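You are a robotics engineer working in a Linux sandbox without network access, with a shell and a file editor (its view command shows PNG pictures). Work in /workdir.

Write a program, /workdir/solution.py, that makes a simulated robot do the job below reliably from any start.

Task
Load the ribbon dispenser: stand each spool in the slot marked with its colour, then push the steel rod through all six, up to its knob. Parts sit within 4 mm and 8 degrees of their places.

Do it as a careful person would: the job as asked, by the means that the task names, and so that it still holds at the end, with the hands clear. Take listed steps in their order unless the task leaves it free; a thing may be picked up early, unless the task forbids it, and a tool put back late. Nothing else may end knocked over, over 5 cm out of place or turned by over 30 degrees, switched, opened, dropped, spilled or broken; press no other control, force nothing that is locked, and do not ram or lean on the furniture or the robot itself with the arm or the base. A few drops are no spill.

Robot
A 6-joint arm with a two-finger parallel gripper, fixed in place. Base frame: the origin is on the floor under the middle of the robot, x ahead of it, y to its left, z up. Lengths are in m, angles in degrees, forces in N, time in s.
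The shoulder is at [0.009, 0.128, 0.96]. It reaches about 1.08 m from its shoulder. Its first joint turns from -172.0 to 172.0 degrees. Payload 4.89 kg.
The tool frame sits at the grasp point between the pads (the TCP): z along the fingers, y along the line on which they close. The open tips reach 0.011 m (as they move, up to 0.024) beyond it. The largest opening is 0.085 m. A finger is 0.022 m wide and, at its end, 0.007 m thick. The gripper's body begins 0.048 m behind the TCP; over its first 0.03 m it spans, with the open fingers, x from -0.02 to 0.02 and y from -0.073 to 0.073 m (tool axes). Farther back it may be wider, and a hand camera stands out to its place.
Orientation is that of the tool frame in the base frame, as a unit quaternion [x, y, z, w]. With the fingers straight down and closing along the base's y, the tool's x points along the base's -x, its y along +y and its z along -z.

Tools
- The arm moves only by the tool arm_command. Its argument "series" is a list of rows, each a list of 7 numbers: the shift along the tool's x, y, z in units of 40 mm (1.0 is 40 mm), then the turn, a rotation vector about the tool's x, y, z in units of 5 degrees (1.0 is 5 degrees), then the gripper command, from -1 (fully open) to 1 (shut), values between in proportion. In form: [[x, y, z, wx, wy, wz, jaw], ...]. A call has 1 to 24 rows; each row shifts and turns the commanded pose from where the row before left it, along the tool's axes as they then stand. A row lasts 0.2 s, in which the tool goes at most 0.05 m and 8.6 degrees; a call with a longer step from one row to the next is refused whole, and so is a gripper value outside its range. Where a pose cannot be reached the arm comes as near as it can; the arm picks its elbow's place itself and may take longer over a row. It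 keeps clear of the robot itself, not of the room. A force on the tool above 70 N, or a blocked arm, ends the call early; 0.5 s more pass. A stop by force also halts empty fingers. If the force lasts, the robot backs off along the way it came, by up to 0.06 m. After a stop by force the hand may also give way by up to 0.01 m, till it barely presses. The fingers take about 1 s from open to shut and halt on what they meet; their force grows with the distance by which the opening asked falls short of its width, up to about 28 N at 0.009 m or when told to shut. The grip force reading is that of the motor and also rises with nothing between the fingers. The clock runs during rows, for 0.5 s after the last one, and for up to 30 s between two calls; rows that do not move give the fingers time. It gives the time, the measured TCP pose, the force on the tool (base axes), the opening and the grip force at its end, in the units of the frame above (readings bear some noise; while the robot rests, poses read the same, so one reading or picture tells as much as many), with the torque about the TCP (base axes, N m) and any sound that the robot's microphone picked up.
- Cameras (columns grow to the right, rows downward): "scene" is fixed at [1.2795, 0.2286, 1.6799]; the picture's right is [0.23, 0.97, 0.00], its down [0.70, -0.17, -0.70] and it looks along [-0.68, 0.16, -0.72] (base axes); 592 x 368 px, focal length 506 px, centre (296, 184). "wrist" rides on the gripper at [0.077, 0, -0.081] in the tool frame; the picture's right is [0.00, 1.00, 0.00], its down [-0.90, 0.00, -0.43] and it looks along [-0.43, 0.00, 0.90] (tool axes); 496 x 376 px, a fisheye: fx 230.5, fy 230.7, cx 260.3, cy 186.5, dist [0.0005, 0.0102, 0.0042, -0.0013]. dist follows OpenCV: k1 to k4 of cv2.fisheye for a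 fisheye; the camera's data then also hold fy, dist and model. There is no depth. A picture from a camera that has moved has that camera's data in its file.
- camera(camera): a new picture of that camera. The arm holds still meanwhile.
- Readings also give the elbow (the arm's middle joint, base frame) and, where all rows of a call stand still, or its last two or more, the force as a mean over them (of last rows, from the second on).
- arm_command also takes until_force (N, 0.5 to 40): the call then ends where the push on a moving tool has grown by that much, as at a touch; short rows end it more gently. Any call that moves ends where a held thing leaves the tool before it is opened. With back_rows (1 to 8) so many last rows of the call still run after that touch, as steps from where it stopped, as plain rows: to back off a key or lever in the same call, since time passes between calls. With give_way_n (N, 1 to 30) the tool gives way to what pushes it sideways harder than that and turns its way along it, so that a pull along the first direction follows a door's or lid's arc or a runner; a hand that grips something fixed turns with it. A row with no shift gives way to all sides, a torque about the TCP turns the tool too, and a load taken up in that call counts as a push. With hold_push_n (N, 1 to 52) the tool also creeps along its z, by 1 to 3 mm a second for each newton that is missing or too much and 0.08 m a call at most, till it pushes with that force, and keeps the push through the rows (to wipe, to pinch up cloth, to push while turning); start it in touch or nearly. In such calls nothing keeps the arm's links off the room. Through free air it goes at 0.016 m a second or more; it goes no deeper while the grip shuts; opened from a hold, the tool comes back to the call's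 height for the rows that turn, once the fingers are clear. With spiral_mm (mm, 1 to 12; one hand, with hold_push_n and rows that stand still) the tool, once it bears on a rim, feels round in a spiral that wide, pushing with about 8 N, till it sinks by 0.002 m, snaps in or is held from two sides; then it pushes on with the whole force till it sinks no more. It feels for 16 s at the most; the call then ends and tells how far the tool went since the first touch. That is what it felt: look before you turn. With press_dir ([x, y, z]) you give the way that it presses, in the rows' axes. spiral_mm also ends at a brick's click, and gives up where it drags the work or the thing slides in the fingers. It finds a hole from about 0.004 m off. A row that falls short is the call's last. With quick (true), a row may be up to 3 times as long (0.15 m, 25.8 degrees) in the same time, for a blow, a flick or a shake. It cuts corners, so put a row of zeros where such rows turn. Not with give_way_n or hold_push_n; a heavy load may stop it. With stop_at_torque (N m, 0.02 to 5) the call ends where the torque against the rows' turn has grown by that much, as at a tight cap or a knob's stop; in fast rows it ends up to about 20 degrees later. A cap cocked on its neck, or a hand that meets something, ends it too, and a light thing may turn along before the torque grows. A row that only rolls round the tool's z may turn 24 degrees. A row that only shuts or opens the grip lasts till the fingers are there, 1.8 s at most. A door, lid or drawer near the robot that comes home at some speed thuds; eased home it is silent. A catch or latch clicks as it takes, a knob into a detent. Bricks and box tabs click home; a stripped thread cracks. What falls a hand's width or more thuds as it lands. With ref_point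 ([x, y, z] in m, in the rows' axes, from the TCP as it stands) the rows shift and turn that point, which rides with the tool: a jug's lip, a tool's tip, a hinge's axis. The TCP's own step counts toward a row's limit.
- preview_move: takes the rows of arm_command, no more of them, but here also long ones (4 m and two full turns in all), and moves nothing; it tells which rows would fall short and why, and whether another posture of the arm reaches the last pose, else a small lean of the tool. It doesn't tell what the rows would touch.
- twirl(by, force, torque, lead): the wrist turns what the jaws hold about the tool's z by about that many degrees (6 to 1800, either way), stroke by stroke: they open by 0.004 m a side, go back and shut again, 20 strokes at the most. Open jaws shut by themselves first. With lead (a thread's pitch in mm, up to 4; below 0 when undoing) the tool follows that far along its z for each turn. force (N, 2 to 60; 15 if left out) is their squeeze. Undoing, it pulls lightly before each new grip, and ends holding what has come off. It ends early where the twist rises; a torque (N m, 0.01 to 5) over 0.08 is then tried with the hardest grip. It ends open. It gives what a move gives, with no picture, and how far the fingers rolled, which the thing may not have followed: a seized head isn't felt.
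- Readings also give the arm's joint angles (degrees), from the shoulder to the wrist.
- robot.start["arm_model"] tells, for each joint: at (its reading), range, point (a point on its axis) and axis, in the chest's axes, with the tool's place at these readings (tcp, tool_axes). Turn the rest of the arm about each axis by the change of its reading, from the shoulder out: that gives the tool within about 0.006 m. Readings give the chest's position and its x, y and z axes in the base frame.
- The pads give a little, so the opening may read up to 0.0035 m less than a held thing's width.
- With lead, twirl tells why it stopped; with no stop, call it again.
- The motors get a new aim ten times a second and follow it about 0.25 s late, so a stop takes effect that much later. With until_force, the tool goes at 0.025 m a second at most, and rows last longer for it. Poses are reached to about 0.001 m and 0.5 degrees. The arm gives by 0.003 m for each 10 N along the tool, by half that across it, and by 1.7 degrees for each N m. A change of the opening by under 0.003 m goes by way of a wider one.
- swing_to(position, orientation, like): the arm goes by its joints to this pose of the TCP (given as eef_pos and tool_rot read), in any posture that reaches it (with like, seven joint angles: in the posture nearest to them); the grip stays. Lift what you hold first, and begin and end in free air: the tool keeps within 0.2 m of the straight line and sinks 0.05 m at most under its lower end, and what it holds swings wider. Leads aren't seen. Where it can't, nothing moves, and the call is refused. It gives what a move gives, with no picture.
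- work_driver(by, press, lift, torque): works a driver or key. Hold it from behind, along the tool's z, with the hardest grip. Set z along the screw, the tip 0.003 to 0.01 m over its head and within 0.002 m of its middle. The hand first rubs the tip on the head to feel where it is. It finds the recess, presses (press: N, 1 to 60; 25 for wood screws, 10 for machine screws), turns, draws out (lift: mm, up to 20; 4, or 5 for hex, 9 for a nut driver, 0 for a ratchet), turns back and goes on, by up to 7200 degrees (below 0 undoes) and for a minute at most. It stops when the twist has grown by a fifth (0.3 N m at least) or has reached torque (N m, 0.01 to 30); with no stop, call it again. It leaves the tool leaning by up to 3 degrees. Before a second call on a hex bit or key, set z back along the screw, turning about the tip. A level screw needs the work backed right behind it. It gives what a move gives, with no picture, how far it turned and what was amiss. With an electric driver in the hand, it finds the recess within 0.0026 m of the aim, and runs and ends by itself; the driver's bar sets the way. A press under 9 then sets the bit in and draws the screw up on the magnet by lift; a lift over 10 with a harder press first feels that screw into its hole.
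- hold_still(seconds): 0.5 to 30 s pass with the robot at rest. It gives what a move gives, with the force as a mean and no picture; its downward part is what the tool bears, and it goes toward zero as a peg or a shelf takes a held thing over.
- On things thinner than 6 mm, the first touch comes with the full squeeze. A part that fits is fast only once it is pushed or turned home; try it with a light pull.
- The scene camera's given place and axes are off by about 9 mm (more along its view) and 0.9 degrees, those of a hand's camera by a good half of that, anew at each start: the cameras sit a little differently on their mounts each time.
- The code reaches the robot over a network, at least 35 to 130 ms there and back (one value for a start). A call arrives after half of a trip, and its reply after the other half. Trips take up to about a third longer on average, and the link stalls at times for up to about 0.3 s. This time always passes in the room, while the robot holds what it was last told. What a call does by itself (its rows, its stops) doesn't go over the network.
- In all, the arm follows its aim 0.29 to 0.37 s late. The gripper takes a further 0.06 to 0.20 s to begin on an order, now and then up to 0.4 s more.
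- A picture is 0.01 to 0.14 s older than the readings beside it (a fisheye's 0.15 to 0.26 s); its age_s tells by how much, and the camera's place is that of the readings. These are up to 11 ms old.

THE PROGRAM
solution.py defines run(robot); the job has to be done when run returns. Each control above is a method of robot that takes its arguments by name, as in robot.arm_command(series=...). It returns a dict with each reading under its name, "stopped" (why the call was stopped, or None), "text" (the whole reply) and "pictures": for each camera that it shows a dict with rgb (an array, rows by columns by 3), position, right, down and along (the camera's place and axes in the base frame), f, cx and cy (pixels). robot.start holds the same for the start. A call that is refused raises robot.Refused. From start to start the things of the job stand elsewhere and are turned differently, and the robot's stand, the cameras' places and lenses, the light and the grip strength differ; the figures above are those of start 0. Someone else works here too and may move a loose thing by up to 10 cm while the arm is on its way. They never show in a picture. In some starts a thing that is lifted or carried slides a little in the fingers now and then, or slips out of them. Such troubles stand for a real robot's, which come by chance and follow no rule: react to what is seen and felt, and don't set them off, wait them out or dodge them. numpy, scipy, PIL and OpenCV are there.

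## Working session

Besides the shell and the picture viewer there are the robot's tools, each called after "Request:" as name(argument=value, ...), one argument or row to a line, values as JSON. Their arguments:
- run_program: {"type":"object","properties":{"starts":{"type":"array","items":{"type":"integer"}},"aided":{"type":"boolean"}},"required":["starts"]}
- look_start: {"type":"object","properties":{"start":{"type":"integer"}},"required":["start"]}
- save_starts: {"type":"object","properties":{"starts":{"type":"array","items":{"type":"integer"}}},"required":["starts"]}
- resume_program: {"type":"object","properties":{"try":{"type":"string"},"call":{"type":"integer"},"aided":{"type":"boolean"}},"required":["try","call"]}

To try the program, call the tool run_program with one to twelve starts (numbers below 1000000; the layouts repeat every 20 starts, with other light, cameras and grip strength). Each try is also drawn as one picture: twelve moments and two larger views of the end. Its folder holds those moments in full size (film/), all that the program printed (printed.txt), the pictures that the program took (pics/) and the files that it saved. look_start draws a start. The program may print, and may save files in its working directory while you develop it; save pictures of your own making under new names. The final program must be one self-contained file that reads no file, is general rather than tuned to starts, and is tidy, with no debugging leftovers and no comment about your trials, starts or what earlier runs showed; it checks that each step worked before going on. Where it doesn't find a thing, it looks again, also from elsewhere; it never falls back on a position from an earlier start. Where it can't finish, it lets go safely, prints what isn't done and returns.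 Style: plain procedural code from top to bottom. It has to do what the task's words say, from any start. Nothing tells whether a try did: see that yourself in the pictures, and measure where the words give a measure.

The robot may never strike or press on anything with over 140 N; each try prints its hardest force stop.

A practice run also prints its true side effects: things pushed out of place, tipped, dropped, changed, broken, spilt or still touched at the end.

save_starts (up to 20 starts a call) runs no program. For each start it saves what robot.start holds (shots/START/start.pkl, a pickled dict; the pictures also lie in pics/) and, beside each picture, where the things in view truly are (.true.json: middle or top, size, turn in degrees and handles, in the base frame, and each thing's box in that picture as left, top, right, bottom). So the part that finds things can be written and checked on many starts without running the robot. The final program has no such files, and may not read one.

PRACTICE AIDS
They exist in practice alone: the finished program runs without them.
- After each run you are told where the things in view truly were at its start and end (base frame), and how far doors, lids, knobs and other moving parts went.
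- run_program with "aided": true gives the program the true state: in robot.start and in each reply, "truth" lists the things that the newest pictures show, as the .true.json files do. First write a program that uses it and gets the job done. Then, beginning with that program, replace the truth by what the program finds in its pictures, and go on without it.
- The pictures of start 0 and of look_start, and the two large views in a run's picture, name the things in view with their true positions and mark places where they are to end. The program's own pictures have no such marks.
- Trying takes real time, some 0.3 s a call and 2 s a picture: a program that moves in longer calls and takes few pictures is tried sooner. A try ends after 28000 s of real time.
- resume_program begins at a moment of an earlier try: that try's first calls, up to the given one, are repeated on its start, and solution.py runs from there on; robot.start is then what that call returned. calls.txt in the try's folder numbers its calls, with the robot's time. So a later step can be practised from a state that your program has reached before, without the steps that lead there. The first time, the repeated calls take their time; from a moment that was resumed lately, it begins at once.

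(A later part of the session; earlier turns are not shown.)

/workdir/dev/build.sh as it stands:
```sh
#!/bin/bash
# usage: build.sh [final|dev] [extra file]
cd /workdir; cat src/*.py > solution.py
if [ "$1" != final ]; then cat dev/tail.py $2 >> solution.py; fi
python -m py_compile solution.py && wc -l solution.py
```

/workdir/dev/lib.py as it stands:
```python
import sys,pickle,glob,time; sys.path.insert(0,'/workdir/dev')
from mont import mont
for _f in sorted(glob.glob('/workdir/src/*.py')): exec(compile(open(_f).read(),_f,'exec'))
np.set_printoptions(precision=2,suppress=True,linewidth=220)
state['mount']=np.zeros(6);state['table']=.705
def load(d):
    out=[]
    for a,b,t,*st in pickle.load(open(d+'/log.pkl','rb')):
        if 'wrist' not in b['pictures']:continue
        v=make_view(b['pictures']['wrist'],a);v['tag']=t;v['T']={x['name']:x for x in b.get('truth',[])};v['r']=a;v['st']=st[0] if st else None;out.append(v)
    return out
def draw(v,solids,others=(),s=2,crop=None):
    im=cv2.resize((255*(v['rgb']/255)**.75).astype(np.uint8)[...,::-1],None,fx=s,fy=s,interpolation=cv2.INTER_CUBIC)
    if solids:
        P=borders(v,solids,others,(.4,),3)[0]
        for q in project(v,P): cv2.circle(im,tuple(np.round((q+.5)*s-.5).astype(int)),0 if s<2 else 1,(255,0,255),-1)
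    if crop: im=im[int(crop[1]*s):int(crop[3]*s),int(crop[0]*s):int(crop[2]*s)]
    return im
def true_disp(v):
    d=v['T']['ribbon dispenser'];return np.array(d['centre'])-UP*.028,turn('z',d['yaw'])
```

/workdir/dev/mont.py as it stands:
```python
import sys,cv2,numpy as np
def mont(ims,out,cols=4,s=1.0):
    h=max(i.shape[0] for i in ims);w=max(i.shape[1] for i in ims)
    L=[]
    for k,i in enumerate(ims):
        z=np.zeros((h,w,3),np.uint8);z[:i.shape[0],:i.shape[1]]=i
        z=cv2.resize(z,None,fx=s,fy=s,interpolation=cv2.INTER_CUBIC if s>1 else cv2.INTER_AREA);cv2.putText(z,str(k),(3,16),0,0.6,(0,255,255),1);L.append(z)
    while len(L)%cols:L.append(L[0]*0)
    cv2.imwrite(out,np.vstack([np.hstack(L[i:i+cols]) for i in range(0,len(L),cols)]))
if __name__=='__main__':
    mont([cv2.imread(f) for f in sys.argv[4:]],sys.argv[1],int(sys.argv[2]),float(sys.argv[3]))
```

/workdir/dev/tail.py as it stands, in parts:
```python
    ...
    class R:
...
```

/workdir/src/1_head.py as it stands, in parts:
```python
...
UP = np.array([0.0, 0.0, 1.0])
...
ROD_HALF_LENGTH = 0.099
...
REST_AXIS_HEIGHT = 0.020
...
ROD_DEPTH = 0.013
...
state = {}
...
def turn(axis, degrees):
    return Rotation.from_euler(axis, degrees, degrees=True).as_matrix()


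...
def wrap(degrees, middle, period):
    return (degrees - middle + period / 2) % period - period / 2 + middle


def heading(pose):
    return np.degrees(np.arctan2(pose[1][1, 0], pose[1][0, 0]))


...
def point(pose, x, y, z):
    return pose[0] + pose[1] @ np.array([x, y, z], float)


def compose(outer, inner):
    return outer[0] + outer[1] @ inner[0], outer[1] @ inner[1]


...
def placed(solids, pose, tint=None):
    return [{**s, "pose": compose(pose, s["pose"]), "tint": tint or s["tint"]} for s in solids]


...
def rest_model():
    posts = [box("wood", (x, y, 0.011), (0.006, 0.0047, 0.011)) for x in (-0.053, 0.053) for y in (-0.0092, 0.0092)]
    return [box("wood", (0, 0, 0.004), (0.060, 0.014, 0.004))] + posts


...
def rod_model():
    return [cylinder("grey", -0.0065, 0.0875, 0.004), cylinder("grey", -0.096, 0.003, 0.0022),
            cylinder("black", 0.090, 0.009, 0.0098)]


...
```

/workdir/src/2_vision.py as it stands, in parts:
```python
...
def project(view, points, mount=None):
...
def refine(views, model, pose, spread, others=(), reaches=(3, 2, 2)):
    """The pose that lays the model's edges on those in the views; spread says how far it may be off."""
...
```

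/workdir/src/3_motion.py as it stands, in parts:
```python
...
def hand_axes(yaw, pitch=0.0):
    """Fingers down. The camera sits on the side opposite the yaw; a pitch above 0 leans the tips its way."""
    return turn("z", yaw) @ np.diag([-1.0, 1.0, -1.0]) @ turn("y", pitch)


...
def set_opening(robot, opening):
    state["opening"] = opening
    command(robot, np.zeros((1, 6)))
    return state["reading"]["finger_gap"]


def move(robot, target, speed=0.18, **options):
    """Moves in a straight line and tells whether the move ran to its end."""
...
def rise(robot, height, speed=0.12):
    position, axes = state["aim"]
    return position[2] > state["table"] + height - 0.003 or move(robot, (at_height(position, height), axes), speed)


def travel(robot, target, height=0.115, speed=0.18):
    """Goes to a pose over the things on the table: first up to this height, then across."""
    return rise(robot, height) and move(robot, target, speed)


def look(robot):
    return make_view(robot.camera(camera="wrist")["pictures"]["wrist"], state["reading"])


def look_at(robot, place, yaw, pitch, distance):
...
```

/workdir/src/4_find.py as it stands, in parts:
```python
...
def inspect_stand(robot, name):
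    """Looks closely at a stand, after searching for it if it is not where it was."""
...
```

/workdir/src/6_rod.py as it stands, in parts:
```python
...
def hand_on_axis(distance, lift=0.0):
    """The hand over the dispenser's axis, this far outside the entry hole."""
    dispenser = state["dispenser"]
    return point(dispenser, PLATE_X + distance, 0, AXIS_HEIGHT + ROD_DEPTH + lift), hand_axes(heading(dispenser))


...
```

View /tmp/m.png

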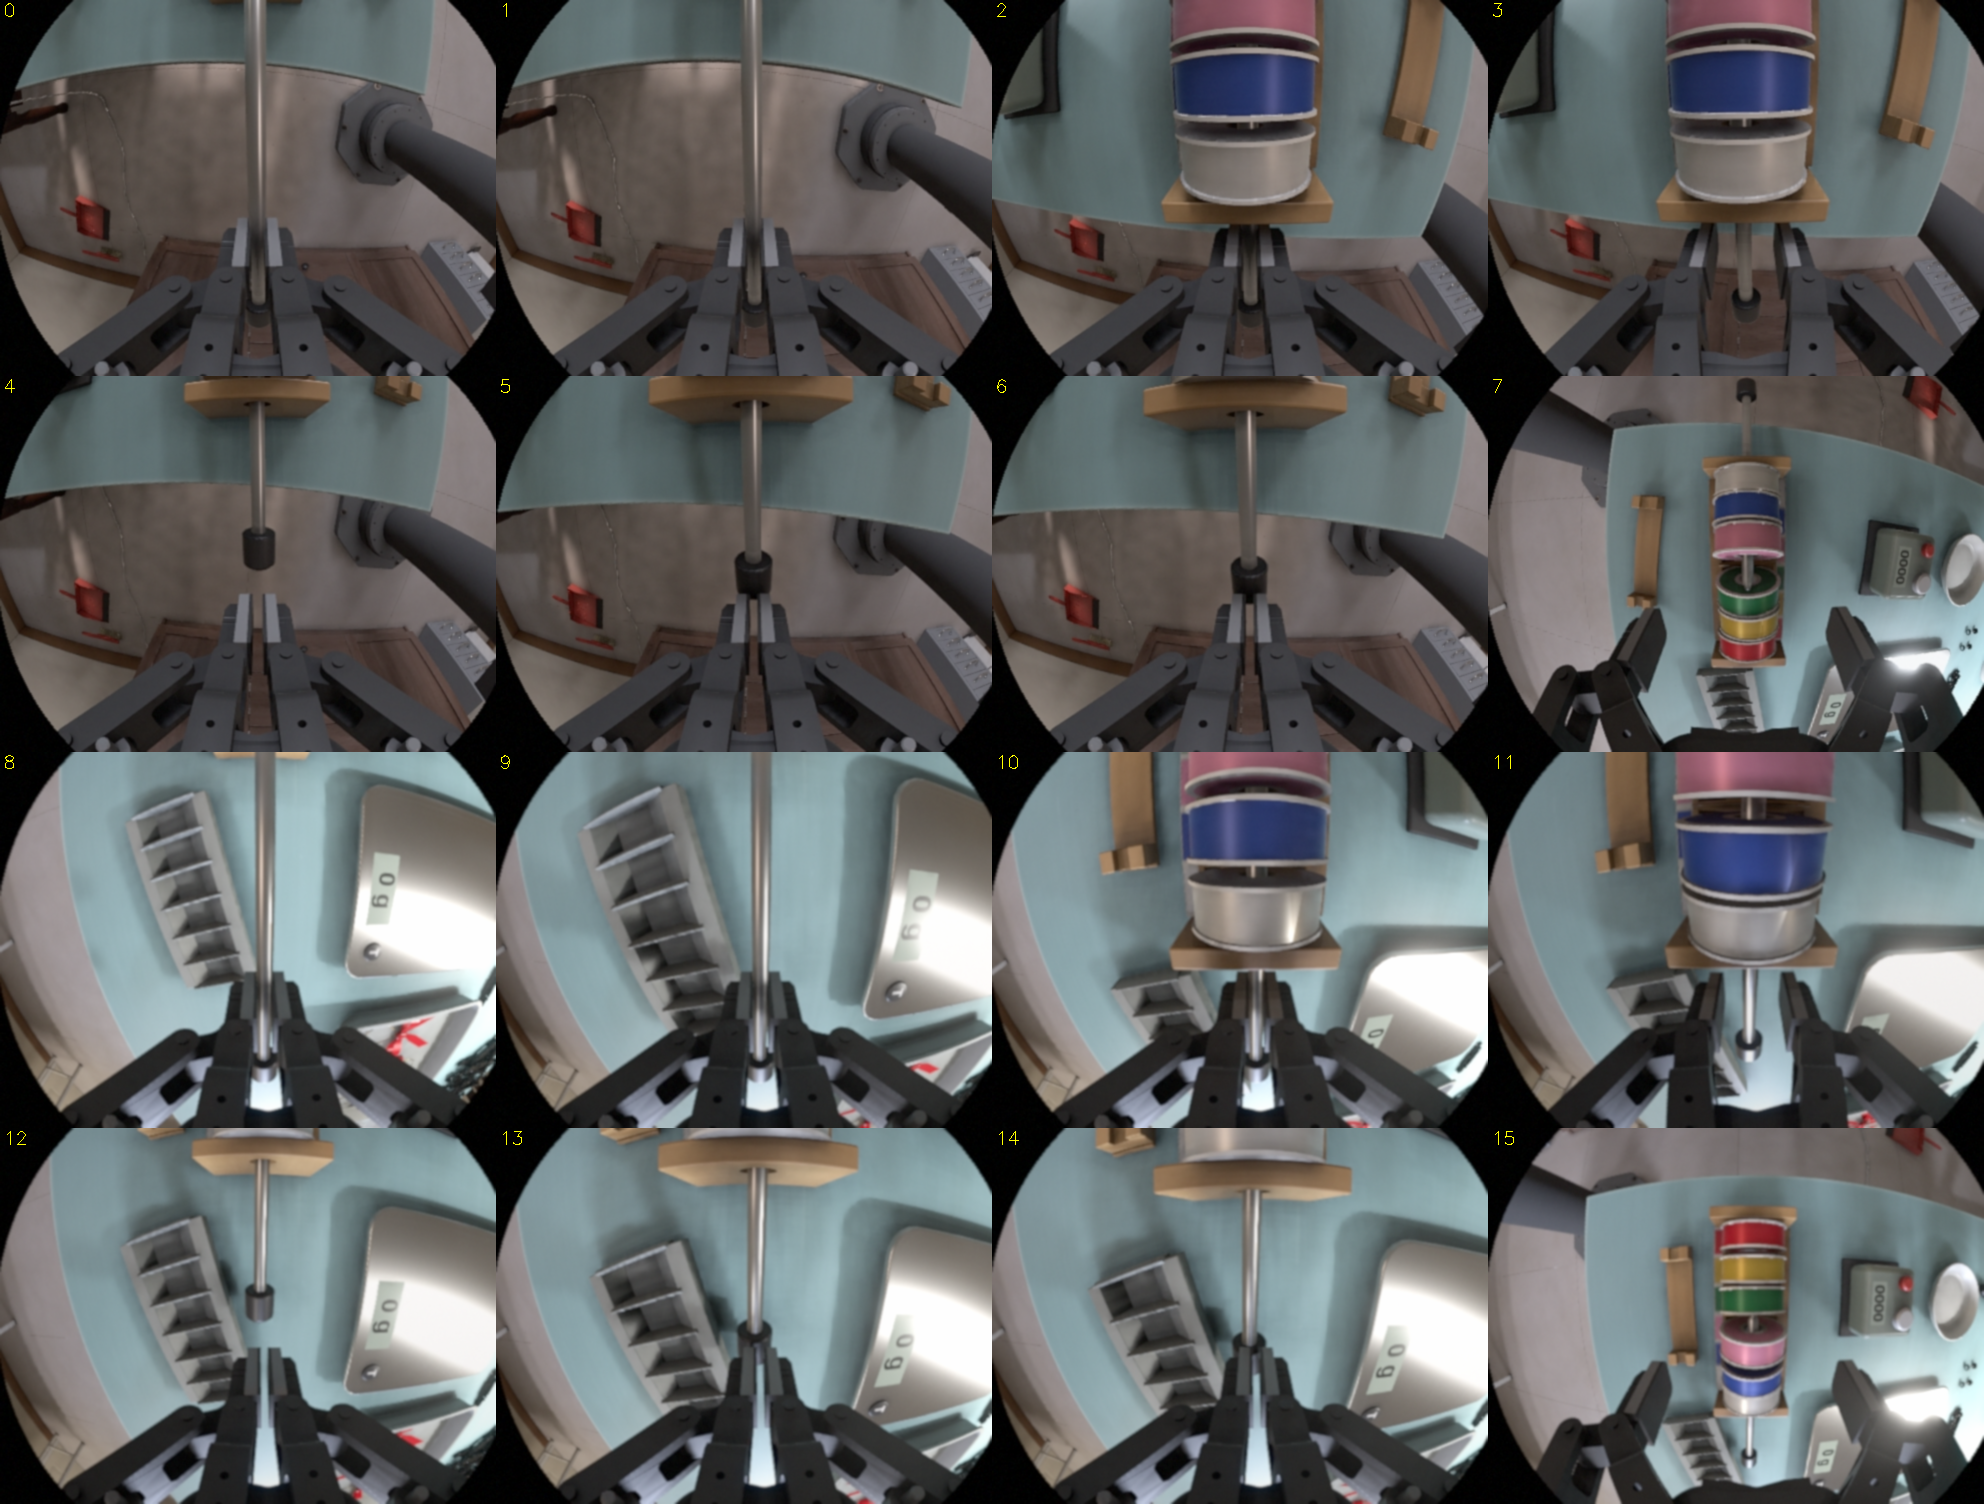

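```bash
cd /workdir; head -3 runs/008_start7/calls.txt | cut -c1-150; grep -n camera runs/008_start7/calls.txt | tail -12 | cut -c1-100; cat > dev/resume.py <<'EOF'
# usage: resume.py run_dir pic_index out_file -> writes state restore code; prints the arm call to resume from
import sys,pickle,base64,re
d,i,o=sys.argv[1],int(sys.argv[2]),sys.argv[3]
L=pickle.load(open(d+'/log.pkl','rb'));st=L[i][3]
cams=[l for l in open(d+'/calls.txt') if 'camera' in l]
print('resume at call',int(re.match(r'\s*(\d+)',cams[i]).group(1))-1, L[i][2])
open(o,'w').write(f'''
import base64 as _b64
def _restore(robot):
    state.clear();state.update(_pk.loads(_b64.b64decode({base64.b64encode(pickle.dumps(st))!r})));state["reading"]=robot.start
''')
EOF
python dev/resume.py runs/008_start7 39 /tmp/st7.py; python dev/resume.py runs/008_start1 39 /tmp/st1.py
```

```text
1 4.3 s arm_command
2 4.4 s camera
3 17.6 s arm_command
124:124 267.5 s camera
126:126 270.2 s camera
128:128 272.9 s camera
133:133 281.6 s camera
136:136 288.4 s camera
138:138 291.3 s camera
140:140 296.8 s camera
142:142 298.5 s camera
145:145 303.1 s camera
148:148 307.4 s camera
150:150 309.1 s camera
155:155 317.3 s camera
resume at call 127 look<look_at<inspect_stand
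resume at call 127 look<look_at<inspect_stand
```

```bash
cd /workdir; cat > /tmp/x.py <<'EOF'
def _run(robot):
    _restore(robot)
    rod = compose(state["rest"], (REST_AXIS_HEIGHT * UP, np.eye(3)))
    for gx in (0.090,0.071):
        view = inspect_stand(robot, "rest")
        rod = compose(state["rest"], (REST_AXIS_HEIGHT * UP, np.eye(3)))
        rod = refine([view], rod_model(), rod, (0.003, 0.001, 0, 0, 0, 0.5), placed(rest_model(), state["rest"]))
        grip, axes = point(rod, gx, 0, 0), hand_axes(heading(rod))
        state["opening"] = 0.036
        travel(robot, (grip + 0.095 * UP, axes))
        look(robot)
        move(robot, (grip + 0.04 * UP, axes))
        move(robot, (grip + (ROD_DEPTH if gx>.08 else .019)* UP, axes), 0.02, until_force=6)
        set_opening(robot, 0)
        look(robot)
        rise(robot, 0.06, 0.03)
        for i in range(3):
            look(robot);robot.hold_still(seconds=8)
        look(robot)
        move(robot, (grip + (ROD_DEPTH if gx>.08 else .019)* UP, axes), 0.02, until_force=6)
        set_opening(robot, 0.036)
EOF
cat /tmp/st7.py /tmp/x.py > /tmp/xx.py; dev/build.sh dev /tmp/xx.py
```

```text
918 solution.py
```

Request:
resume_program(
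  try="008_start7",
  call=127,
  aided=true,
)

```text
start 7: the program ran to its end; ended at 362 s after 37 calls; force stops 0; side effects: none; picture: runs/009_start7/film.png
truly, at the start (base frame, m): ribbon dispenser middle [0.293, 0.598, 0.733], turned -1.0 degrees; red spool middle [0.508, 0.544, 0.736], turned -77.0 degrees; gold spool middle [0.559, 0.556, 0.736], turned -77.0 degrees; green spool middle [0.432, 0.527, 0.736], turned -77.0 degrees; pink spool middle [0.533, 0.55, 0.736], turned -77.0 degrees; blue spool middle [0.457, 0.533, 0.736], turned -77.0 degrees; white spool middle [0.483, 0.538, 0.736], turned -77.0 degrees; steel rod middle [0.288, 0.527, 0.725], turned -89.0 degrees; spool holder middle [0.495, 0.54, 0.714], turned 13.0 degrees; rod rest middle [0.287, 0.526, 0.716], turned 1.0 degrees
truly, at the end (base frame, m): ribbon dispenser middle [0.293, 0.598, 0.733], turned -1.0 degrees; red spool middle [0.228, 0.599, 0.746], turned -91.0 degrees; gold spool middle [0.254, 0.599, 0.746], turned -90.0 degrees; green spool middle [0.281, 0.599, 0.746], turned -91.0 degrees; pink spool middle [0.306, 0.599, 0.746], turned -91.0 degrees; blue spool middle [0.332, 0.598, 0.746], turned -90.0 degrees; white spool middle [0.358, 0.598, 0.746], turned -91.0 degrees; steel rod middle [0.287, 0.524, 0.725], turned -84.0 degrees; rod rest middle [0.286, 0.523, 0.716], turned 5.0 degrees; spool holder middle [0.495, 0.541, 0.714], turned 13.0 degrees; tally counter middle [0.28, 0.73, 0.728], turned 180.0 degrees; tally counter count key middle [0.294, 0.742, 0.755], slid to -0.0 (shut 0.0, open 0.005); tally counter clear key middle [0.26, 0.742, 0.755], slid to -0.0 (shut 0.0, open 0.005); kitchen scale tare button middle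 [0.54, 0.694, 0.724], slid to -0.0 (shut 0.0, open 0.002); kitchen scale middle [0.485, 0.78, 0.714], turned 0.0 degrees; small dish middle [0.28, 0.86, 0.718], turned 180.0 degrees
truly, parts that move: tally counter clear key slides from 0 (shut) to 5 (open) mm: -0 at the start, -0 to -0 on the way, -0 at the end; tally counter count key slides from 0 (shut) to 5 (open) mm: -0 at the start, -0 to -0 on the way, -0 at the end; kitchen scale tare button slides from 0 (shut) to 2 (open) mm: -0 at the start, -0 to -0 on the way, -0 at the end
```

```bash
cd /workdir; d=$(ls -td runs/*|head -1); echo $d; grep -v soundness $d/out.txt | cut -c1-150
```

```text
runs/009_start7
t275.0 move<travel<look_at n7 [302.4 530.7 842.5] err[-0.1 -0.2 -0.8] F[-0.11, 0.03, 0.0] gap59.5 
PIC 0 look<look_at<inspect_stand
     TRUE ribbon dispenser [0.293, 0.598, 0.733] -1.0 0 tool [-21.   67.4 107.8]
     TRUE red spool [0.228, 0.6, 0.746] -91.0 90 tool [ 45.1  71.2 112. ]
     TRUE gold spool [0.254, 0.599, 0.746] -90.0 90 tool [ 20.   69.5 105.3]
     TRUE green spool [0.281, 0.599, 0.746] -91.0 90 tool [-6.1 68.7 98.4]
     TRUE pink spool [0.305, 0.598, 0.746] -91.0 90 tool [-29.2  67.   92.2]
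     TRUE blue spool [0.332, 0.598, 0.746] -91.0 90 tool [-55.3  66.3  85.2]
     TRUE white spool [0.358, 0.597, 0.746] -91.0 90 tool [-80.4  64.6  78.5]
     TRUE steel rod [0.288, 0.527, 0.725] -89.0 90 tool [-16.3  -3.5 117.3]
     TRUE rod rest [0.287, 0.526, 0.716] 1.0 0 tool [-17.6  -4.5 126.2]
     TRUE spool holder [0.495, 0.541, 0.714] 13.0 0 tool [-219.4    4.7   74.4]
  follow_stand(rest) [inspect_stand<_run] -> True 0.2s <[287.2 526.  705.5] 1.4 0.0>
t277.7 move<travel<_run n8 [375.  529.  819.6] err[-0.3 -0.5 -0.9] F[0.48, -0.16, 0.02] gap35.7 
PIC 1 look<_run
t280.0 move<_run n7 [374.7 529.7 765.5] err[-0.6  0.2  0. ] F[0.3, 0.14, -0.07] gap35.7 
t282.1 move<_run n9 [374.3 529.1 745.4] err[-1.  -0.4  6.9] F[-0.7, -0.1, 2.0] gap35.7 STOP stopped in row 8: the force on the tool changed by as much
t283.5 set_opening<_run n1 [374.2 529.1 745.4] err F[0.15, -0.18, 0.25] gap19.8 
PIC 2 look<_run
t286.1 move<rise<_run n9 [374.4 529.2 765.1] err[ 0.1  0.1 -0.4] F[0.07, -0.11, -0.56] gap19.8 
PIC 3 look<_run
     TRUE steel rod [0.288, 0.527, 0.744] -88.0 90 tool [86.5 -0.5 20.9]
PIC 4 look<_run
PIC 5 look<_run
PIC 6 look<_run
t314.4 move<_run n9 [374.3 529.5 744.2] err[-1.  -0.   5.7] F[0.4, 0.0, -1.2] gap19.8 STOP stopped in row 8: the force on the tool changed by as much 
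t315.7 set_opening<_run n1 [374.4 529.5 745.2] err F[0.0, -1.01, 0.91] gap35.7 
t318.3 move<rise<travel n9 [375.5 529.9 820.6] err[1.2 0.4 0.1] F[0.08, -0.12, 0.06] gap36.3 
t320.6 move<travel<look_at n8 [302.5 526.8 844. ] err[0.3 0.5 0.7] F[0.11, 0.17, 0.13] gap36.3 
PIC 7 look<look_at<inspect_stand
     TRUE steel rod [0.288, 0.528, 0.725] -89.0 90 tool [-17.7   1.4 118.6]
  follow_stand(rest) [inspect_stand<_run] -> True 0.1s <[287.3 526.4 705.5] 1.4 0.0>
t323.2 move<travel<_run n8 [355.6 530.5 821.6] err[-0.8 -0.5  1.1] F[-0.01, 0.09, 0.19] gap36.3 
PIC 8 look<_run
t325.5 move<_run n7 [356.3 531.8 766.1] err[-0.1  0.8  0.6] F[-0.24, 0.19, -0.01] gap36.3 
t327.9 move<_run n8 [355.5 530.7 745.2] err[-0.9 -0.3  0.7] F[-0.24, 0.0, 0.2] gap36.3 
t329.4 set_opening<_run n1 [355.6 530.7 745.3] err F[-0.28, -0.05, 0.26] gap20.1 
PIC 9 look<_run
     TRUE steel rod [0.287, 0.523, 0.725] -84.0 90 tool [68.8 -5.7 20.1]
     TRUE rod rest [0.286, 0.523, 0.716] 5.0 0 tool [69.9 -5.7 29.1]
t332.1 move<rise<_run n9 [356.1 531.5 765.6] err[-0.1  0.5  0.1] F[-0.13, -0.17, -0.51] gap20.1 
PIC 10 look<_run
     TRUE steel rod [0.288, 0.524, 0.745] -84.0 90 tool [68.3 -5.5 20.5]
PIC 11 look<_run
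PIC 12 look<_run
     TRUE steel rod [0.288, 0.524, 0.744] -81.0 89 tool [68.3 -5.5 21.5]
PIC 13 look<_run
t360.6 move<_run n8 [355.6 531.5 745.9] err[-0.8  0.5  1.4] F[0.0, -0.06, -0.46] gap20.1 
t361.9 set_opening<_run n1 [355.6 531.5 745.9] err F[0.03, 0.17, -0.01] gap35.8 
```

```bash
cd /workdir; cat > /tmp/x.py <<'EOF'
def _run(robot):
    _restore(robot)
    gx=.063
    view = inspect_stand(robot, "rest")
    rod = compose(state["rest"], (REST_AXIS_HEIGHT * UP, np.eye(3)))
    view2=look_at(robot,point(rod,.02,0,0),heading(rod)+90,15,.19)
    rod = refine([view,view2], rod_model(), rod, (0.003, 0.001, 0, 0, 0, 0.5), placed(rest_model(), state["rest"]))
    grip, axes = point(rod, gx, 0, 0), hand_axes(heading(rod))
    state["opening"] = 0.02
    travel(robot, (grip + 0.095 * UP, axes))
    look(robot)
    move(robot, (grip + 0.04 * UP, axes))
    move(robot, (grip + ROD_DEPTH* UP, axes), 0.02, until_force=6)
    set_opening(robot, 0)
    look(robot)
    rise(robot, 0.105, 0.06)
    reach = ROD_HALF_LENGTH + gx
    move(robot, hand_on_axis(reach + 0.012, 0.052), 0.12)
    move(robot, hand_on_axis(reach + 0.008), 0.06)
    look(robot)
    move(robot, hand_on_axis(reach - 0.012), 0.012, until_force=3)
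    look(robot)
    for d in (.11,.07,.04,.015):
        move(robot, hand_on_axis(d), 0.02, until_force=8)
        look(robot)
    set_opening(robot, 0.016)
    look(robot)
    move(robot, hand_on_axis(0.016, 0.035))
    state["opening"] = 0.004
    move(robot, hand_on_axis(0.075, 0.035))
    look(robot)
    move(robot, hand_on_axis(0.075), 0.06)
    for d in (.05,.04,.034,.030,.027):
        move(robot, hand_on_axis(d), 0.012, until_force=6)
        look(robot)
    move(robot, hand_on_axis(0.075))
    rise(robot, 0.115)
    state["opening"] = 0.085
    inspect_stand(robot, "dispenser")
    look_at(robot,point(state['dispenser'],.09,0,.04),wrap(heading(state['dispenser']),0,180)+90,15,.18)
EOF
cat /tmp/st7.py /tmp/x.py > /tmp/xx.py; dev/build.sh dev /tmp/xx.py; cat > dev/last.sh <<'EOF'
#!/bin/bash
cd /workdir; d=$(ls -td runs/*|head -1); echo $d; grep -v 'soundness\|^PIC\|look_at' $d/out.txt | sed 's/STOP stopped in/STOP/; s/: the force on the tool changed.*//' | cut -c1-140
EOF
chmod +x dev/last.sh
```

```text
937 solution.py
```

Request:
resume_program(
  try="008_start7",
  call=127,
  aided=true,
)

```text
start 7: the program ran to its end; ended at 344 s after 46 calls; force stops 0; side effects: none; picture: runs/010_start7/film.png
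truly, at the start (base frame, m): ribbon dispenser middle [0.293, 0.598, 0.733], turned -1.0 degrees; red spool middle [0.508, 0.544, 0.736], turned -77.0 degrees; gold spool middle [0.559, 0.556, 0.736], turned -77.0 degrees; green spool middle [0.432, 0.527, 0.736], turned -77.0 degrees; pink spool middle [0.533, 0.55, 0.736], turned -77.0 degrees; blue spool middle [0.457, 0.533, 0.736], turned -77.0 degrees; white spool middle [0.483, 0.538, 0.736], turned -77.0 degrees; steel rod middle [0.288, 0.527, 0.725], turned -89.0 degrees; spool holder middle [0.495, 0.54, 0.714], turned 13.0 degrees; rod rest middle [0.287, 0.526, 0.716], turned 1.0 degrees
truly, at the end (base frame, m): ribbon dispenser middle [0.293, 0.598, 0.733], turned -1.0 degrees; red spool middle [0.228, 0.6, 0.746], turned -91.0 degrees; gold spool middle [0.254, 0.599, 0.746], turned -90.0 degrees; green spool middle [0.281, 0.599, 0.746], turned -91.0 degrees; pink spool middle [0.305, 0.598, 0.746], turned -91.0 degrees; blue spool middle [0.332, 0.598, 0.746], turned -91.0 degrees; white spool middle [0.358, 0.597, 0.746], turned -91.0 degrees; steel rod middle [0.288, 0.527, 0.725], turned -89.0 degrees; tally counter count key middle [0.294, 0.742, 0.755], slid to -0.0 (shut 0.0, open 0.005); rod rest middle [0.287, 0.527, 0.716], turned 1.0 degrees; spool holder middle [0.495, 0.541, 0.714], turned 13.0 degrees; tally counter middle [0.28, 0.73, 0.728], turned 180.0 degrees; tally counter clear key middle [0.26, 0.742, 0.755], slid to -0.0 (shut 0.0, open 0.005); kitchen scale tare button middle [0.54, 0.694, 0.724], slid to -0.0 (shut 0.0, open 0.002); kitchen scale middle [0.485, 0.78, 0.714], turned 0.0 degrees; small dish middle [0.28, 0.86, 0.718], turned 180.0 degrees
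truly, parts that move: tally counter count key slides from 0 (shut) to 5 (open) mm: -0 at the start, -0 to -0 on the way, -0 at the end; tally counter clear key slides from 0 (shut) to 5 (open) mm: -0 at the start, -0 to -0 on the way, -0 at the end; kitchen scale tare button slides from 0 (shut) to 2 (open) mm: -0 at the start, -0 to -0 on the way, -0 at the end
```

```bash
cd /workdir; dev/last.sh | tail -n +12
```

```text
  follow_stand(rest) [inspect_stand<_run] -> True 0.1s <[287.8 526.  705.5] 1.3 0.0>
t283.9 move<travel<_run n18 [347.3 528.9 820.1] err[-0.9  0.6 -0.4] F[0.2, 0.28, 0.12] gap19.5 
t286.2 move<_run n7 [347.4 528.2 764.6] err[-0.8 -0.1 -0.9] F[-0.11, 0.26, 0.07] gap19.5 
t288.0 move<_run n9 [347.  528.6 751.1] err[-1.2  0.3 12.6] F[0.9, -0.5, 1.5] gap19.5 STOP row 6
t289.3 set_opening<_run n1 [347.4 528.7 752.3] err F[-0.06, 0.04, 1.97] gap0.0 
t290.6 move<rise<_run n10 [347.2 528.4 757.2] err[  0.2  -0.2 -53.3] F[0.1, -0.2, 0.9] gap0.0 STOP row 3: the held thing left the tool; the 
t294.3 move<_run n15 [556.6 595.9 810.9] err[ 0.2  0.4 -0.6] F[0.08, -0.12, 0.03] gap0.0 
t297.1 move<_run n10 [552.8 596.1 758.9] err[ 0.4  0.5 -0.6] F[0.09, 0.05, -0.32] gap0.0 
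t300.1 move<_run n11 [532.7 596.6 758.7] err[ 0.3  0.8 -0.8] F[-0.23, -0.1, -0.09] gap0.0 
t303.6 move<_run n13 [493.6 596.3 760.5] err[1.1 0.1 1. ] F[0.23, 0.24, 0.15] gap0.0 
t307.0 move<_run n13 [452.2 597.6 760.2] err[-0.3  1.   0.7] F[-0.04, -0.06, 0.05] gap0.0 
t309.9 move<_run n10 [422.3 596.7 759.2] err[-0.2 -0.2 -0.3] F[0.04, 0.09, 0.17] gap0.0 
t312.6 move<_run n9 [397.7 597.4 759.7] err[0.2 0.3 0.2] F[0.18, -0.2, -0.01] gap0.0 
t314.0 set_opening<_run n1 [397.7 597.4 759.6] err F[-0.08, 0.01, 0.02] gap16.0 
t316.3 move<_run n7 [398.3 597.6 795.3] err[-0.2  0.5  0.8] F[0.04, -0.22, -0.1] gap16.0 
t318.4 move<_run n7 [457.1 597.2 794.4] err[-0.4  0.7 -0.1] F[-0.14, 0.27, -0.37] gap3.9 
t320.9 move<_run n8 [457.3 596.6 759.2] err[-0.2  0.1 -0.3] F[0.23, -0.32, -0.1] gap3.9 
t324.2 move<_run n13 [432.1 597.1 759.8] err[-0.4  0.3  0.3] F[0.16, 0.09, 0.08] gap3.9 
t326.6 move<_run n7 [421.4 596.7 759.4] err[-1.1 -0.2 -0.1] F[0.04, 0.03, -0.23] gap3.9 
t328.5 move<_run n5 [416.  597.  759.2] err[-0.5  0.1 -0.3] F[-0.28, 0.1, -0.11] gap3.9 
t330.1 move<_run n4 [412.4 597.  759.7] err[-0.1  0.   0.2] F[-0.26, 0.1, -0.15] gap3.9 
t331.8 move<_run n4 [409.1 597.9 759.8] err[-0.4  0.9  0.3] F[-0.16, -0.19, 0.2] gap3.9 
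t334.1 move<_run n7 [457.5 597.  759.5] err[0.  0.5 0. ] F[0.12, -0.04, 0.05] gap3.9 
t336.4 move<rise<_run n8 [456.6 596.7 819.5] err[-0.9  0.2 -1. ] F[0.08, -0.12, -0.04] gap3.9 
  follow_stand(dispenser) [inspect_stand<_run] -> True 0.3s <[292.9 598.1 705.5] -0.6 0.0>
```

```bash
cd /workdir; sed -i 's/gx=.063/gx=.0935/; s/state\["opening"\] = 0.02$/state["opening"] = 0.028/; s/grip + ROD_DEPTH\* UP/grip + ROD_DEPTH * UP/; s/(.11,.07,.04,.015)/(.13,.08,.05,.03,.02,.013,.011)/; s/set_opening(robot, 0.016)/set_opening(robot, 0.028)/; s/(.05,.04,.034,.030,.027)/(.034,.030,.027)/' /tmp/x.py; echo 'ROD_DEPTH=.016' >> /tmp/x.py; cat /tmp/st7.py /tmp/x.py > /tmp/xx.py; dev/build.sh dev /tmp/xx.py; python - <<'EOF'
import json,glob,numpy as np
for s in range(20):
    T={}
    for f in glob.glob(f'/workdir/shots/{s}/pics/*.true.json'):
        j=json.load(open(f))
        for t in (j if isinstance(j,list) else j.get('things',j)): T[t['name']]=t
    r=T['rod rest'];a=np.radians(r['yaw']);u=np.array([np.cos(a),np.sin(a)]);n=np.array([-u[1],u[0]]);k=np.array(r['centre'][:2])+.0935*u
    o=f'{s} '
    for name,hx in(('ribbon dispenser',.0895),('spool holder',.08)):
        d=T[name];b=np.radians(d['yaw']);R=np.array([[np.cos(b),-np.sin(b)],[np.sin(b),np.cos(b)]])
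        P=np.array([[x,y] for x in np.linspace(-hx,hx,60) for y in np.linspace(-.034,.034,20)])@R.T+d['centre'][:2]-k
        L=np.c_[P@u,P@n];m=np.abs(L[:,0])<.022
        o+=f"{name[:6]} {np.abs(L[m,1]).min()*1000 if m.any() else 999:.0f} {np.linalg.norm(L,axis=1).min()*1000:.0f}  "
    print(o,end=' | ' if s%2==0 else '\n')
EOF
```

```text
938 solution.pyTraceback (most recent call last):
  File "<stdin>", line 10, in <module>
KeyError: 'spool holder'
```

Request:
resume_program(
  try="008_start7",
  call=127,
  aided=true,
)

```text
start 7: the program ran to its end; ended at 349 s after 48 calls; force stops 0; side effects: none; picture: runs/011_start7/film.png
truly, at the start (base frame, m): ribbon dispenser middle [0.293, 0.598, 0.733], turned -1.0 degrees; red spool middle [0.508, 0.544, 0.736], turned -77.0 degrees; gold spool middle [0.559, 0.556, 0.736], turned -77.0 degrees; green spool middle [0.432, 0.527, 0.736], turned -77.0 degrees; pink spool middle [0.533, 0.55, 0.736], turned -77.0 degrees; blue spool middle [0.457, 0.533, 0.736], turned -77.0 degrees; white spool middle [0.483, 0.538, 0.736], turned -77.0 degrees; steel rod middle [0.288, 0.527, 0.725], turned -89.0 degrees; spool holder middle [0.495, 0.54, 0.714], turned 13.0 degrees; rod rest middle [0.287, 0.526, 0.716], turned 1.0 degrees
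truly, at the end (base frame, m): ribbon dispenser middle [0.287, 0.598, 0.733], turned -1.0 degrees; red spool middle [0.221, 0.6, 0.746], turned -91.0 degrees; gold spool middle [0.247, 0.599, 0.746], turned -91.0 degrees; green spool middle [0.275, 0.599, 0.746], turned -91.0 degrees; pink spool middle [0.299, 0.598, 0.746], turned -91.0 degrees; blue spool middle [0.325, 0.598, 0.746], turned -91.0 degrees; white spool middle [0.352, 0.597, 0.746], turned -91.0 degrees; steel rod middle [0.3, 0.597, 0.745], turned -89.0 degrees; tally counter count key middle [0.294, 0.742, 0.755], slid to -0.0 (shut 0.0, open 0.005); rod rest middle [0.287, 0.526, 0.716], turned 2.0 degrees; tally counter middle [0.28, 0.73, 0.728], turned 180.0 degrees; spool holder middle [0.495, 0.541, 0.714], turned 13.0 degrees; tally counter clear key middle [0.26, 0.742, 0.755], slid to -0.0 (shut 0.0, open 0.005); kitchen scale tare button middle [0.54, 0.694, 0.724], slid to -0.0 (shut 0.0, open 0.002); kitchen scale middle [0.485, 0.78, 0.714], turned 0.0 degrees; small dish middle [0.28, 0.86, 0.718], turned 180.0 degrees
truly, parts that move: tally counter count key slides from 0 (shut) to 5 (open) mm: -0 at the start, -0 to -0 on the way, -0 at the end; tally counter clear key slides from 0 (shut) to 5 (open) mm: -0 at the start, -0 to -0 on the way, -0 at the end; kitchen scale tare button slides from 0 (shut) to 2 (open) mm: -0 at the start, -0 to -0 on the way, -0 at the end
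```

```bash
cd /workdir; dev/last.sh | tail -n +12
```

```text
  follow_stand(rest) [inspect_stand<_run] -> True 0.2s <[287.8 526.  705.5] 1.3 0.0>
t283.9 move<travel<_run n18 [378.5 529.5 819.7] err[-1.   0.4 -0.8] F[0.22, 0.28, 0.12] gap27.5 
t286.2 move<_run n7 [378.  528.6 764.4] err[-1.5 -0.5 -1.1] F[-0.11, 0.24, 0.07] gap27.5 
t288.4 move<_run n8 [377.6 529.5 744. ] err[-1.9  0.4  2.5] F[-1.53, -1.8, 4.92] gap27.5 STOP row 8
t289.7 set_opening<_run n1 [377.5 529.5 744.1] err F[-0.05, 0.02, 0.13] gap19.5 
t292.8 move<rise<_run n11 [378.  529.9 810.3] err[ 0.4  0.4 -0.2] F[0.03, -0.03, -0.52] gap19.5 
t296.5 move<_run n15 [587.6 595.6 814.4] err[ 0.7  0.4 -0.1] F[0.05, -0.12, -0.71] gap19.5 
t299.3 move<_run n10 [583.2 595.7 762.2] err[ 0.3  0.5 -0.3] F[0.08, 0.05, -1.07] gap19.5 
     TRUE steel rod [0.493, 0.596, 0.743] -91.0 90 tool [90.2 -0.2 19.2]
t302.3 move<_run n11 [562.8 595.8 762.1] err[-0.1  0.4 -0.4] F[0.08, -0.92, -0.05] gap19.5 
     TRUE steel rod [0.473, 0.596, 0.744] -93.0 91 tool [89.7 -0.7 18.5]
t306.2 move<_run n15 [512.2 596.2 763.1] err[-0.2  0.2  0.6] F[0.28, -0.81, -0.09] gap19.5 
     TRUE steel rod [0.422, 0.597, 0.745] -93.0 91 tool [90.2 -0.1 18.1]
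t310.0 move<_run n15 [463.1 596.8 763.7] err[0.6 0.3 1.2] F[0.2, -1.31, -0.19] gap19.5 
     TRUE steel rod [0.373, 0.597, 0.746] -94.0 91 tool [90.1 -0.8 17.7]
t312.9 move<_run n10 [432.4 596.7 763.4] err[-0.1 -0.1  0.9] F[0.91, -1.44, 2.15] gap19.5 
     TRUE steel rod [0.342, 0.597, 0.746] -95.0 91 tool [90.3 -0.7 17.8]
t315.1 move<_run n7 [413.2 596.7 763.8] err[ 0.7 -0.3  1.3] F[1.63, -2.08, 2.84] gap19.5 
     TRUE steel rod [0.323, 0.597, 0.747] -95.0 91 tool [90.2 -0.9 16.8]
t317.0 move<_run n5 [402.8 597.2 764.3] err[0.3 0.1 1.8] F[0.99, -2.92, 0.83] gap19.5 
     TRUE red spool [0.227, 0.598, 0.746] 89.0 90 tool [175.8  -1.2  17.9]
     TRUE steel rod [0.313, 0.598, 0.747] -95.0 91 tool [89.8 -0.2 17.1]
t318.6 move<_run n4 [396.3 597.  764.3] err[ 0.8 -0.1  1.8] F[3.72, -2.54, 2.05] gap19.5 
     TRUE steel rod [0.306, 0.598, 0.746] -94.0 91 tool [90.4 -0.4 17.8]
t320.1 move<_run n3 [395.3 597.5 764.3] err[1.8 0.4 1.8] F[6.46, -3.19, 3.67] gap19.5 
     TRUE red spool [0.227, 0.6, 0.746] -91.0 90 tool [168.4  -0.1  17.3]
t322.4 set_opening<_run n1 [395.3 597.4 764.4] err F[0.39, -0.13, -0.05] gap27.5 
     TRUE steel rod [0.306, 0.598, 0.745] -89.0 90 tool [89.5 -0.8 18.7]
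t324.6 move<_run n7 [398.1 597.2 797.6] err[-0.4  0.1  0.1] F[-0.08, 0.09, 0.18] gap27.5 
t326.8 move<_run n7 [456.6 596.3 796.2] err[-0.9 -0.2 -1.3] F[0.07, 0.01, -0.25] gap3.7 
t329.3 move<_run n8 [457.6 596.6 762.3] err[ 0.1  0.1 -0.2] F[0.41, -0.21, 0.09] gap3.7 
t334.0 move<_run n20 [415.6 598.1 761.3] err[-0.9  1.2 -1.2] F[0.76, -0.21, -0.2] gap3.7 
t335.6 move<_run n4 [413.1 597.6 761.7] err[ 0.6  0.6 -0.8] F[5.31, 0.12, 0.34] gap3.3 
     TRUE ribbon dispenser [0.29, 0.598, 0.733] -1.0 0 tool [123.2  -0.7  28.5]
     TRUE red spool [0.224, 0.599, 0.746] -91.0 90 tool [189.1  -0.2  15.3]
     TRUE gold spool [0.25, 0.599, 0.746] -91.0 90 tool [163.1   0.   15.4]
     TRUE green spool [0.278, 0.598, 0.746] -91.0 90 tool [135.1  -0.7  15.4]
     TRUE pink spool [0.302, 0.598, 0.746] -91.0 90 tool [111.1  -0.6  15.5]
     TRUE blue spool [0.329, 0.598, 0.746] -91.0 90 tool [84.1 -0.3 15.5]
     TRUE white spool [0.355, 0.598, 0.746] -91.0 90 tool [58.1 -0.1 15.6]
     TRUE steel rod [0.303, 0.597, 0.745] -91.0 90 tool [110.1  -1.5  16.5]
t337.3 move<_run n4 [410.1 597.6 762. ] err[ 0.6  0.6 -0.5] F[5.65, 0.03, 0.29] gap2.9 
     TRUE ribbon dispenser [0.287, 0.598, 0.733] -1.0 0 tool [123.2  -0.7  28.8]
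     TRUE red spool [0.221, 0.6, 0.746] -91.0 90 tool [189.1   0.8  15.6]
     TRUE gold spool [0.247, 0.599, 0.746] -91.0 90 tool [163.1   0.   15.7]
     TRUE green spool [0.275, 0.599, 0.746] -91.0 90 tool [135.1   0.3  15.7]
     TRUE pink spool [0.299, 0.598, 0.746] -91.0 90 tool [111.1  -0.6  15.8]
     TRUE blue spool [0.326, 0.598, 0.746] -91.0 90 tool [84.1 -0.3 15.8]
     TRUE white spool [0.352, 0.597, 0.746] -91.0 90 tool [58.1 -1.1 15.9]
     TRUE steel rod [0.3, 0.597, 0.745] -91.0 90 tool [110.1  -1.5  16.8]
t339.6 move<_run n7 [456.2 597.6 761.8] err[-1.3  1.1 -0.7] F[0.22, 0.01, 0.09] gap3.6 
t341.9 move<rise<_run n8 [456.7 596.8 820. ] err[-0.6  0.2 -0.5] F[0.08, -0.16, 0.1] gap3.6 
  follow_stand(dispenser) [inspect_stand<_run] -> True 0.3s <[286.3 598.  705.5] -0.4 0.0>
```

```bash
cd /workdir; cat > /tmp/d.py <<'EOF'
exec(open('/workdir/dev/lib.py').read())
V=load('runs/011_start7');ims=[]
for i,x in ((1,.09),(1,-.09),(-1,.08)):
    v=V[i];state.update(v['st']);t=v['T']['steel rod']
    rod=(np.array(t['centre']),turn('z',1.3 if i>0 else -.7))
    q=project(v,point(rod,x,0,0));q=np.clip(q,60,430)
    ims.append(draw(v,placed(rod_model(),rod),s=5,crop=(q[0]-60,q[1]-50,q[0]+60,q[1]+50))[:495,:595])
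mont(ims,'/tmp/m.png',3,1)
EOF
OMP_NUM_THREADS=1 python /tmp/d.py
```

```text
(no output)
```

View /tmp/m.png

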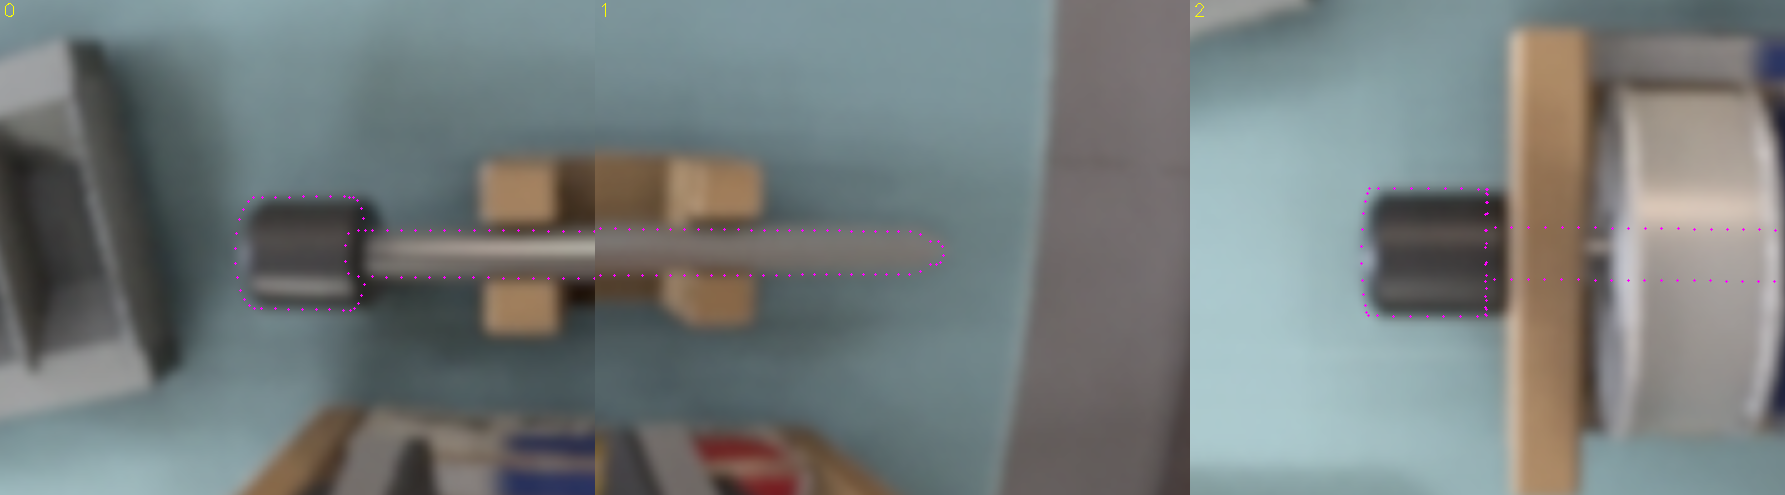

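View /workdir/runs/011_start7/film.png

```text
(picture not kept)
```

```bash
cd /workdir; ls start0 start0/pics shots/7 shots/7/pics; python - <<'EOF'
import json,glob
for f in glob.glob('/workdir/shots/7/pics/*scene*.true.json'):
    j=json.load(open(f))
    L=j if isinstance(j,list) else j.get('things',j)
    if not isinstance(j,list): print(j.keys())
    for t in L:
        if any(k in t['name'] for k in('rod','dispenser','red spool')): print(t)
EOF
```

```text
shots/7:
pics
start.pkl

shots/7/pics:
000_scene.json
000_scene.png
000_scene.true.json
000_wrist.json
000_wrist.png
000_wrist.true.json

start0:
pics

start0/pics:
000_scene.json
000_scene.png
000_wrist.json
000_wrist.png
dict_keys(['time_s', 'things'])
{'name': 'ribbon dispenser', 'centre': [0.293, 0.598, 0.733], 'size': [0.18, 0.068, 0.056], 'yaw': -1.0, 'tilt': 0, 'foot_top_z': [0.705, 0.761], 'box': [350, 172, 397, 259]}
{'name': 'red spool', 'centre': [0.508, 0.544, 0.736], 'size': [0.054, 0.054, 0.02], 'yaw': -77.0, 'tilt': 90, 'foot_top_z': [0.708, 0.764], 'box': [317, 287, 348, 306]}
{'name': 'steel rod', 'centre': [0.288, 0.527, 0.725], 'size': [0.02, 0.02, 0.198], 'yaw': -89.0, 'tilt': 90, 'foot_top_z': [0.713, 0.737], 'box': [330, 175, 349, 248]}
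{'name': 'rod rest', 'centre': [0.287, 0.526, 0.716], 'size': [0.12, 0.028, 0.022], 'yaw': 1.0, 'tilt': 0, 'foot_top_z': [0.705, 0.727], 'box': [330, 186, 351, 236]}
```

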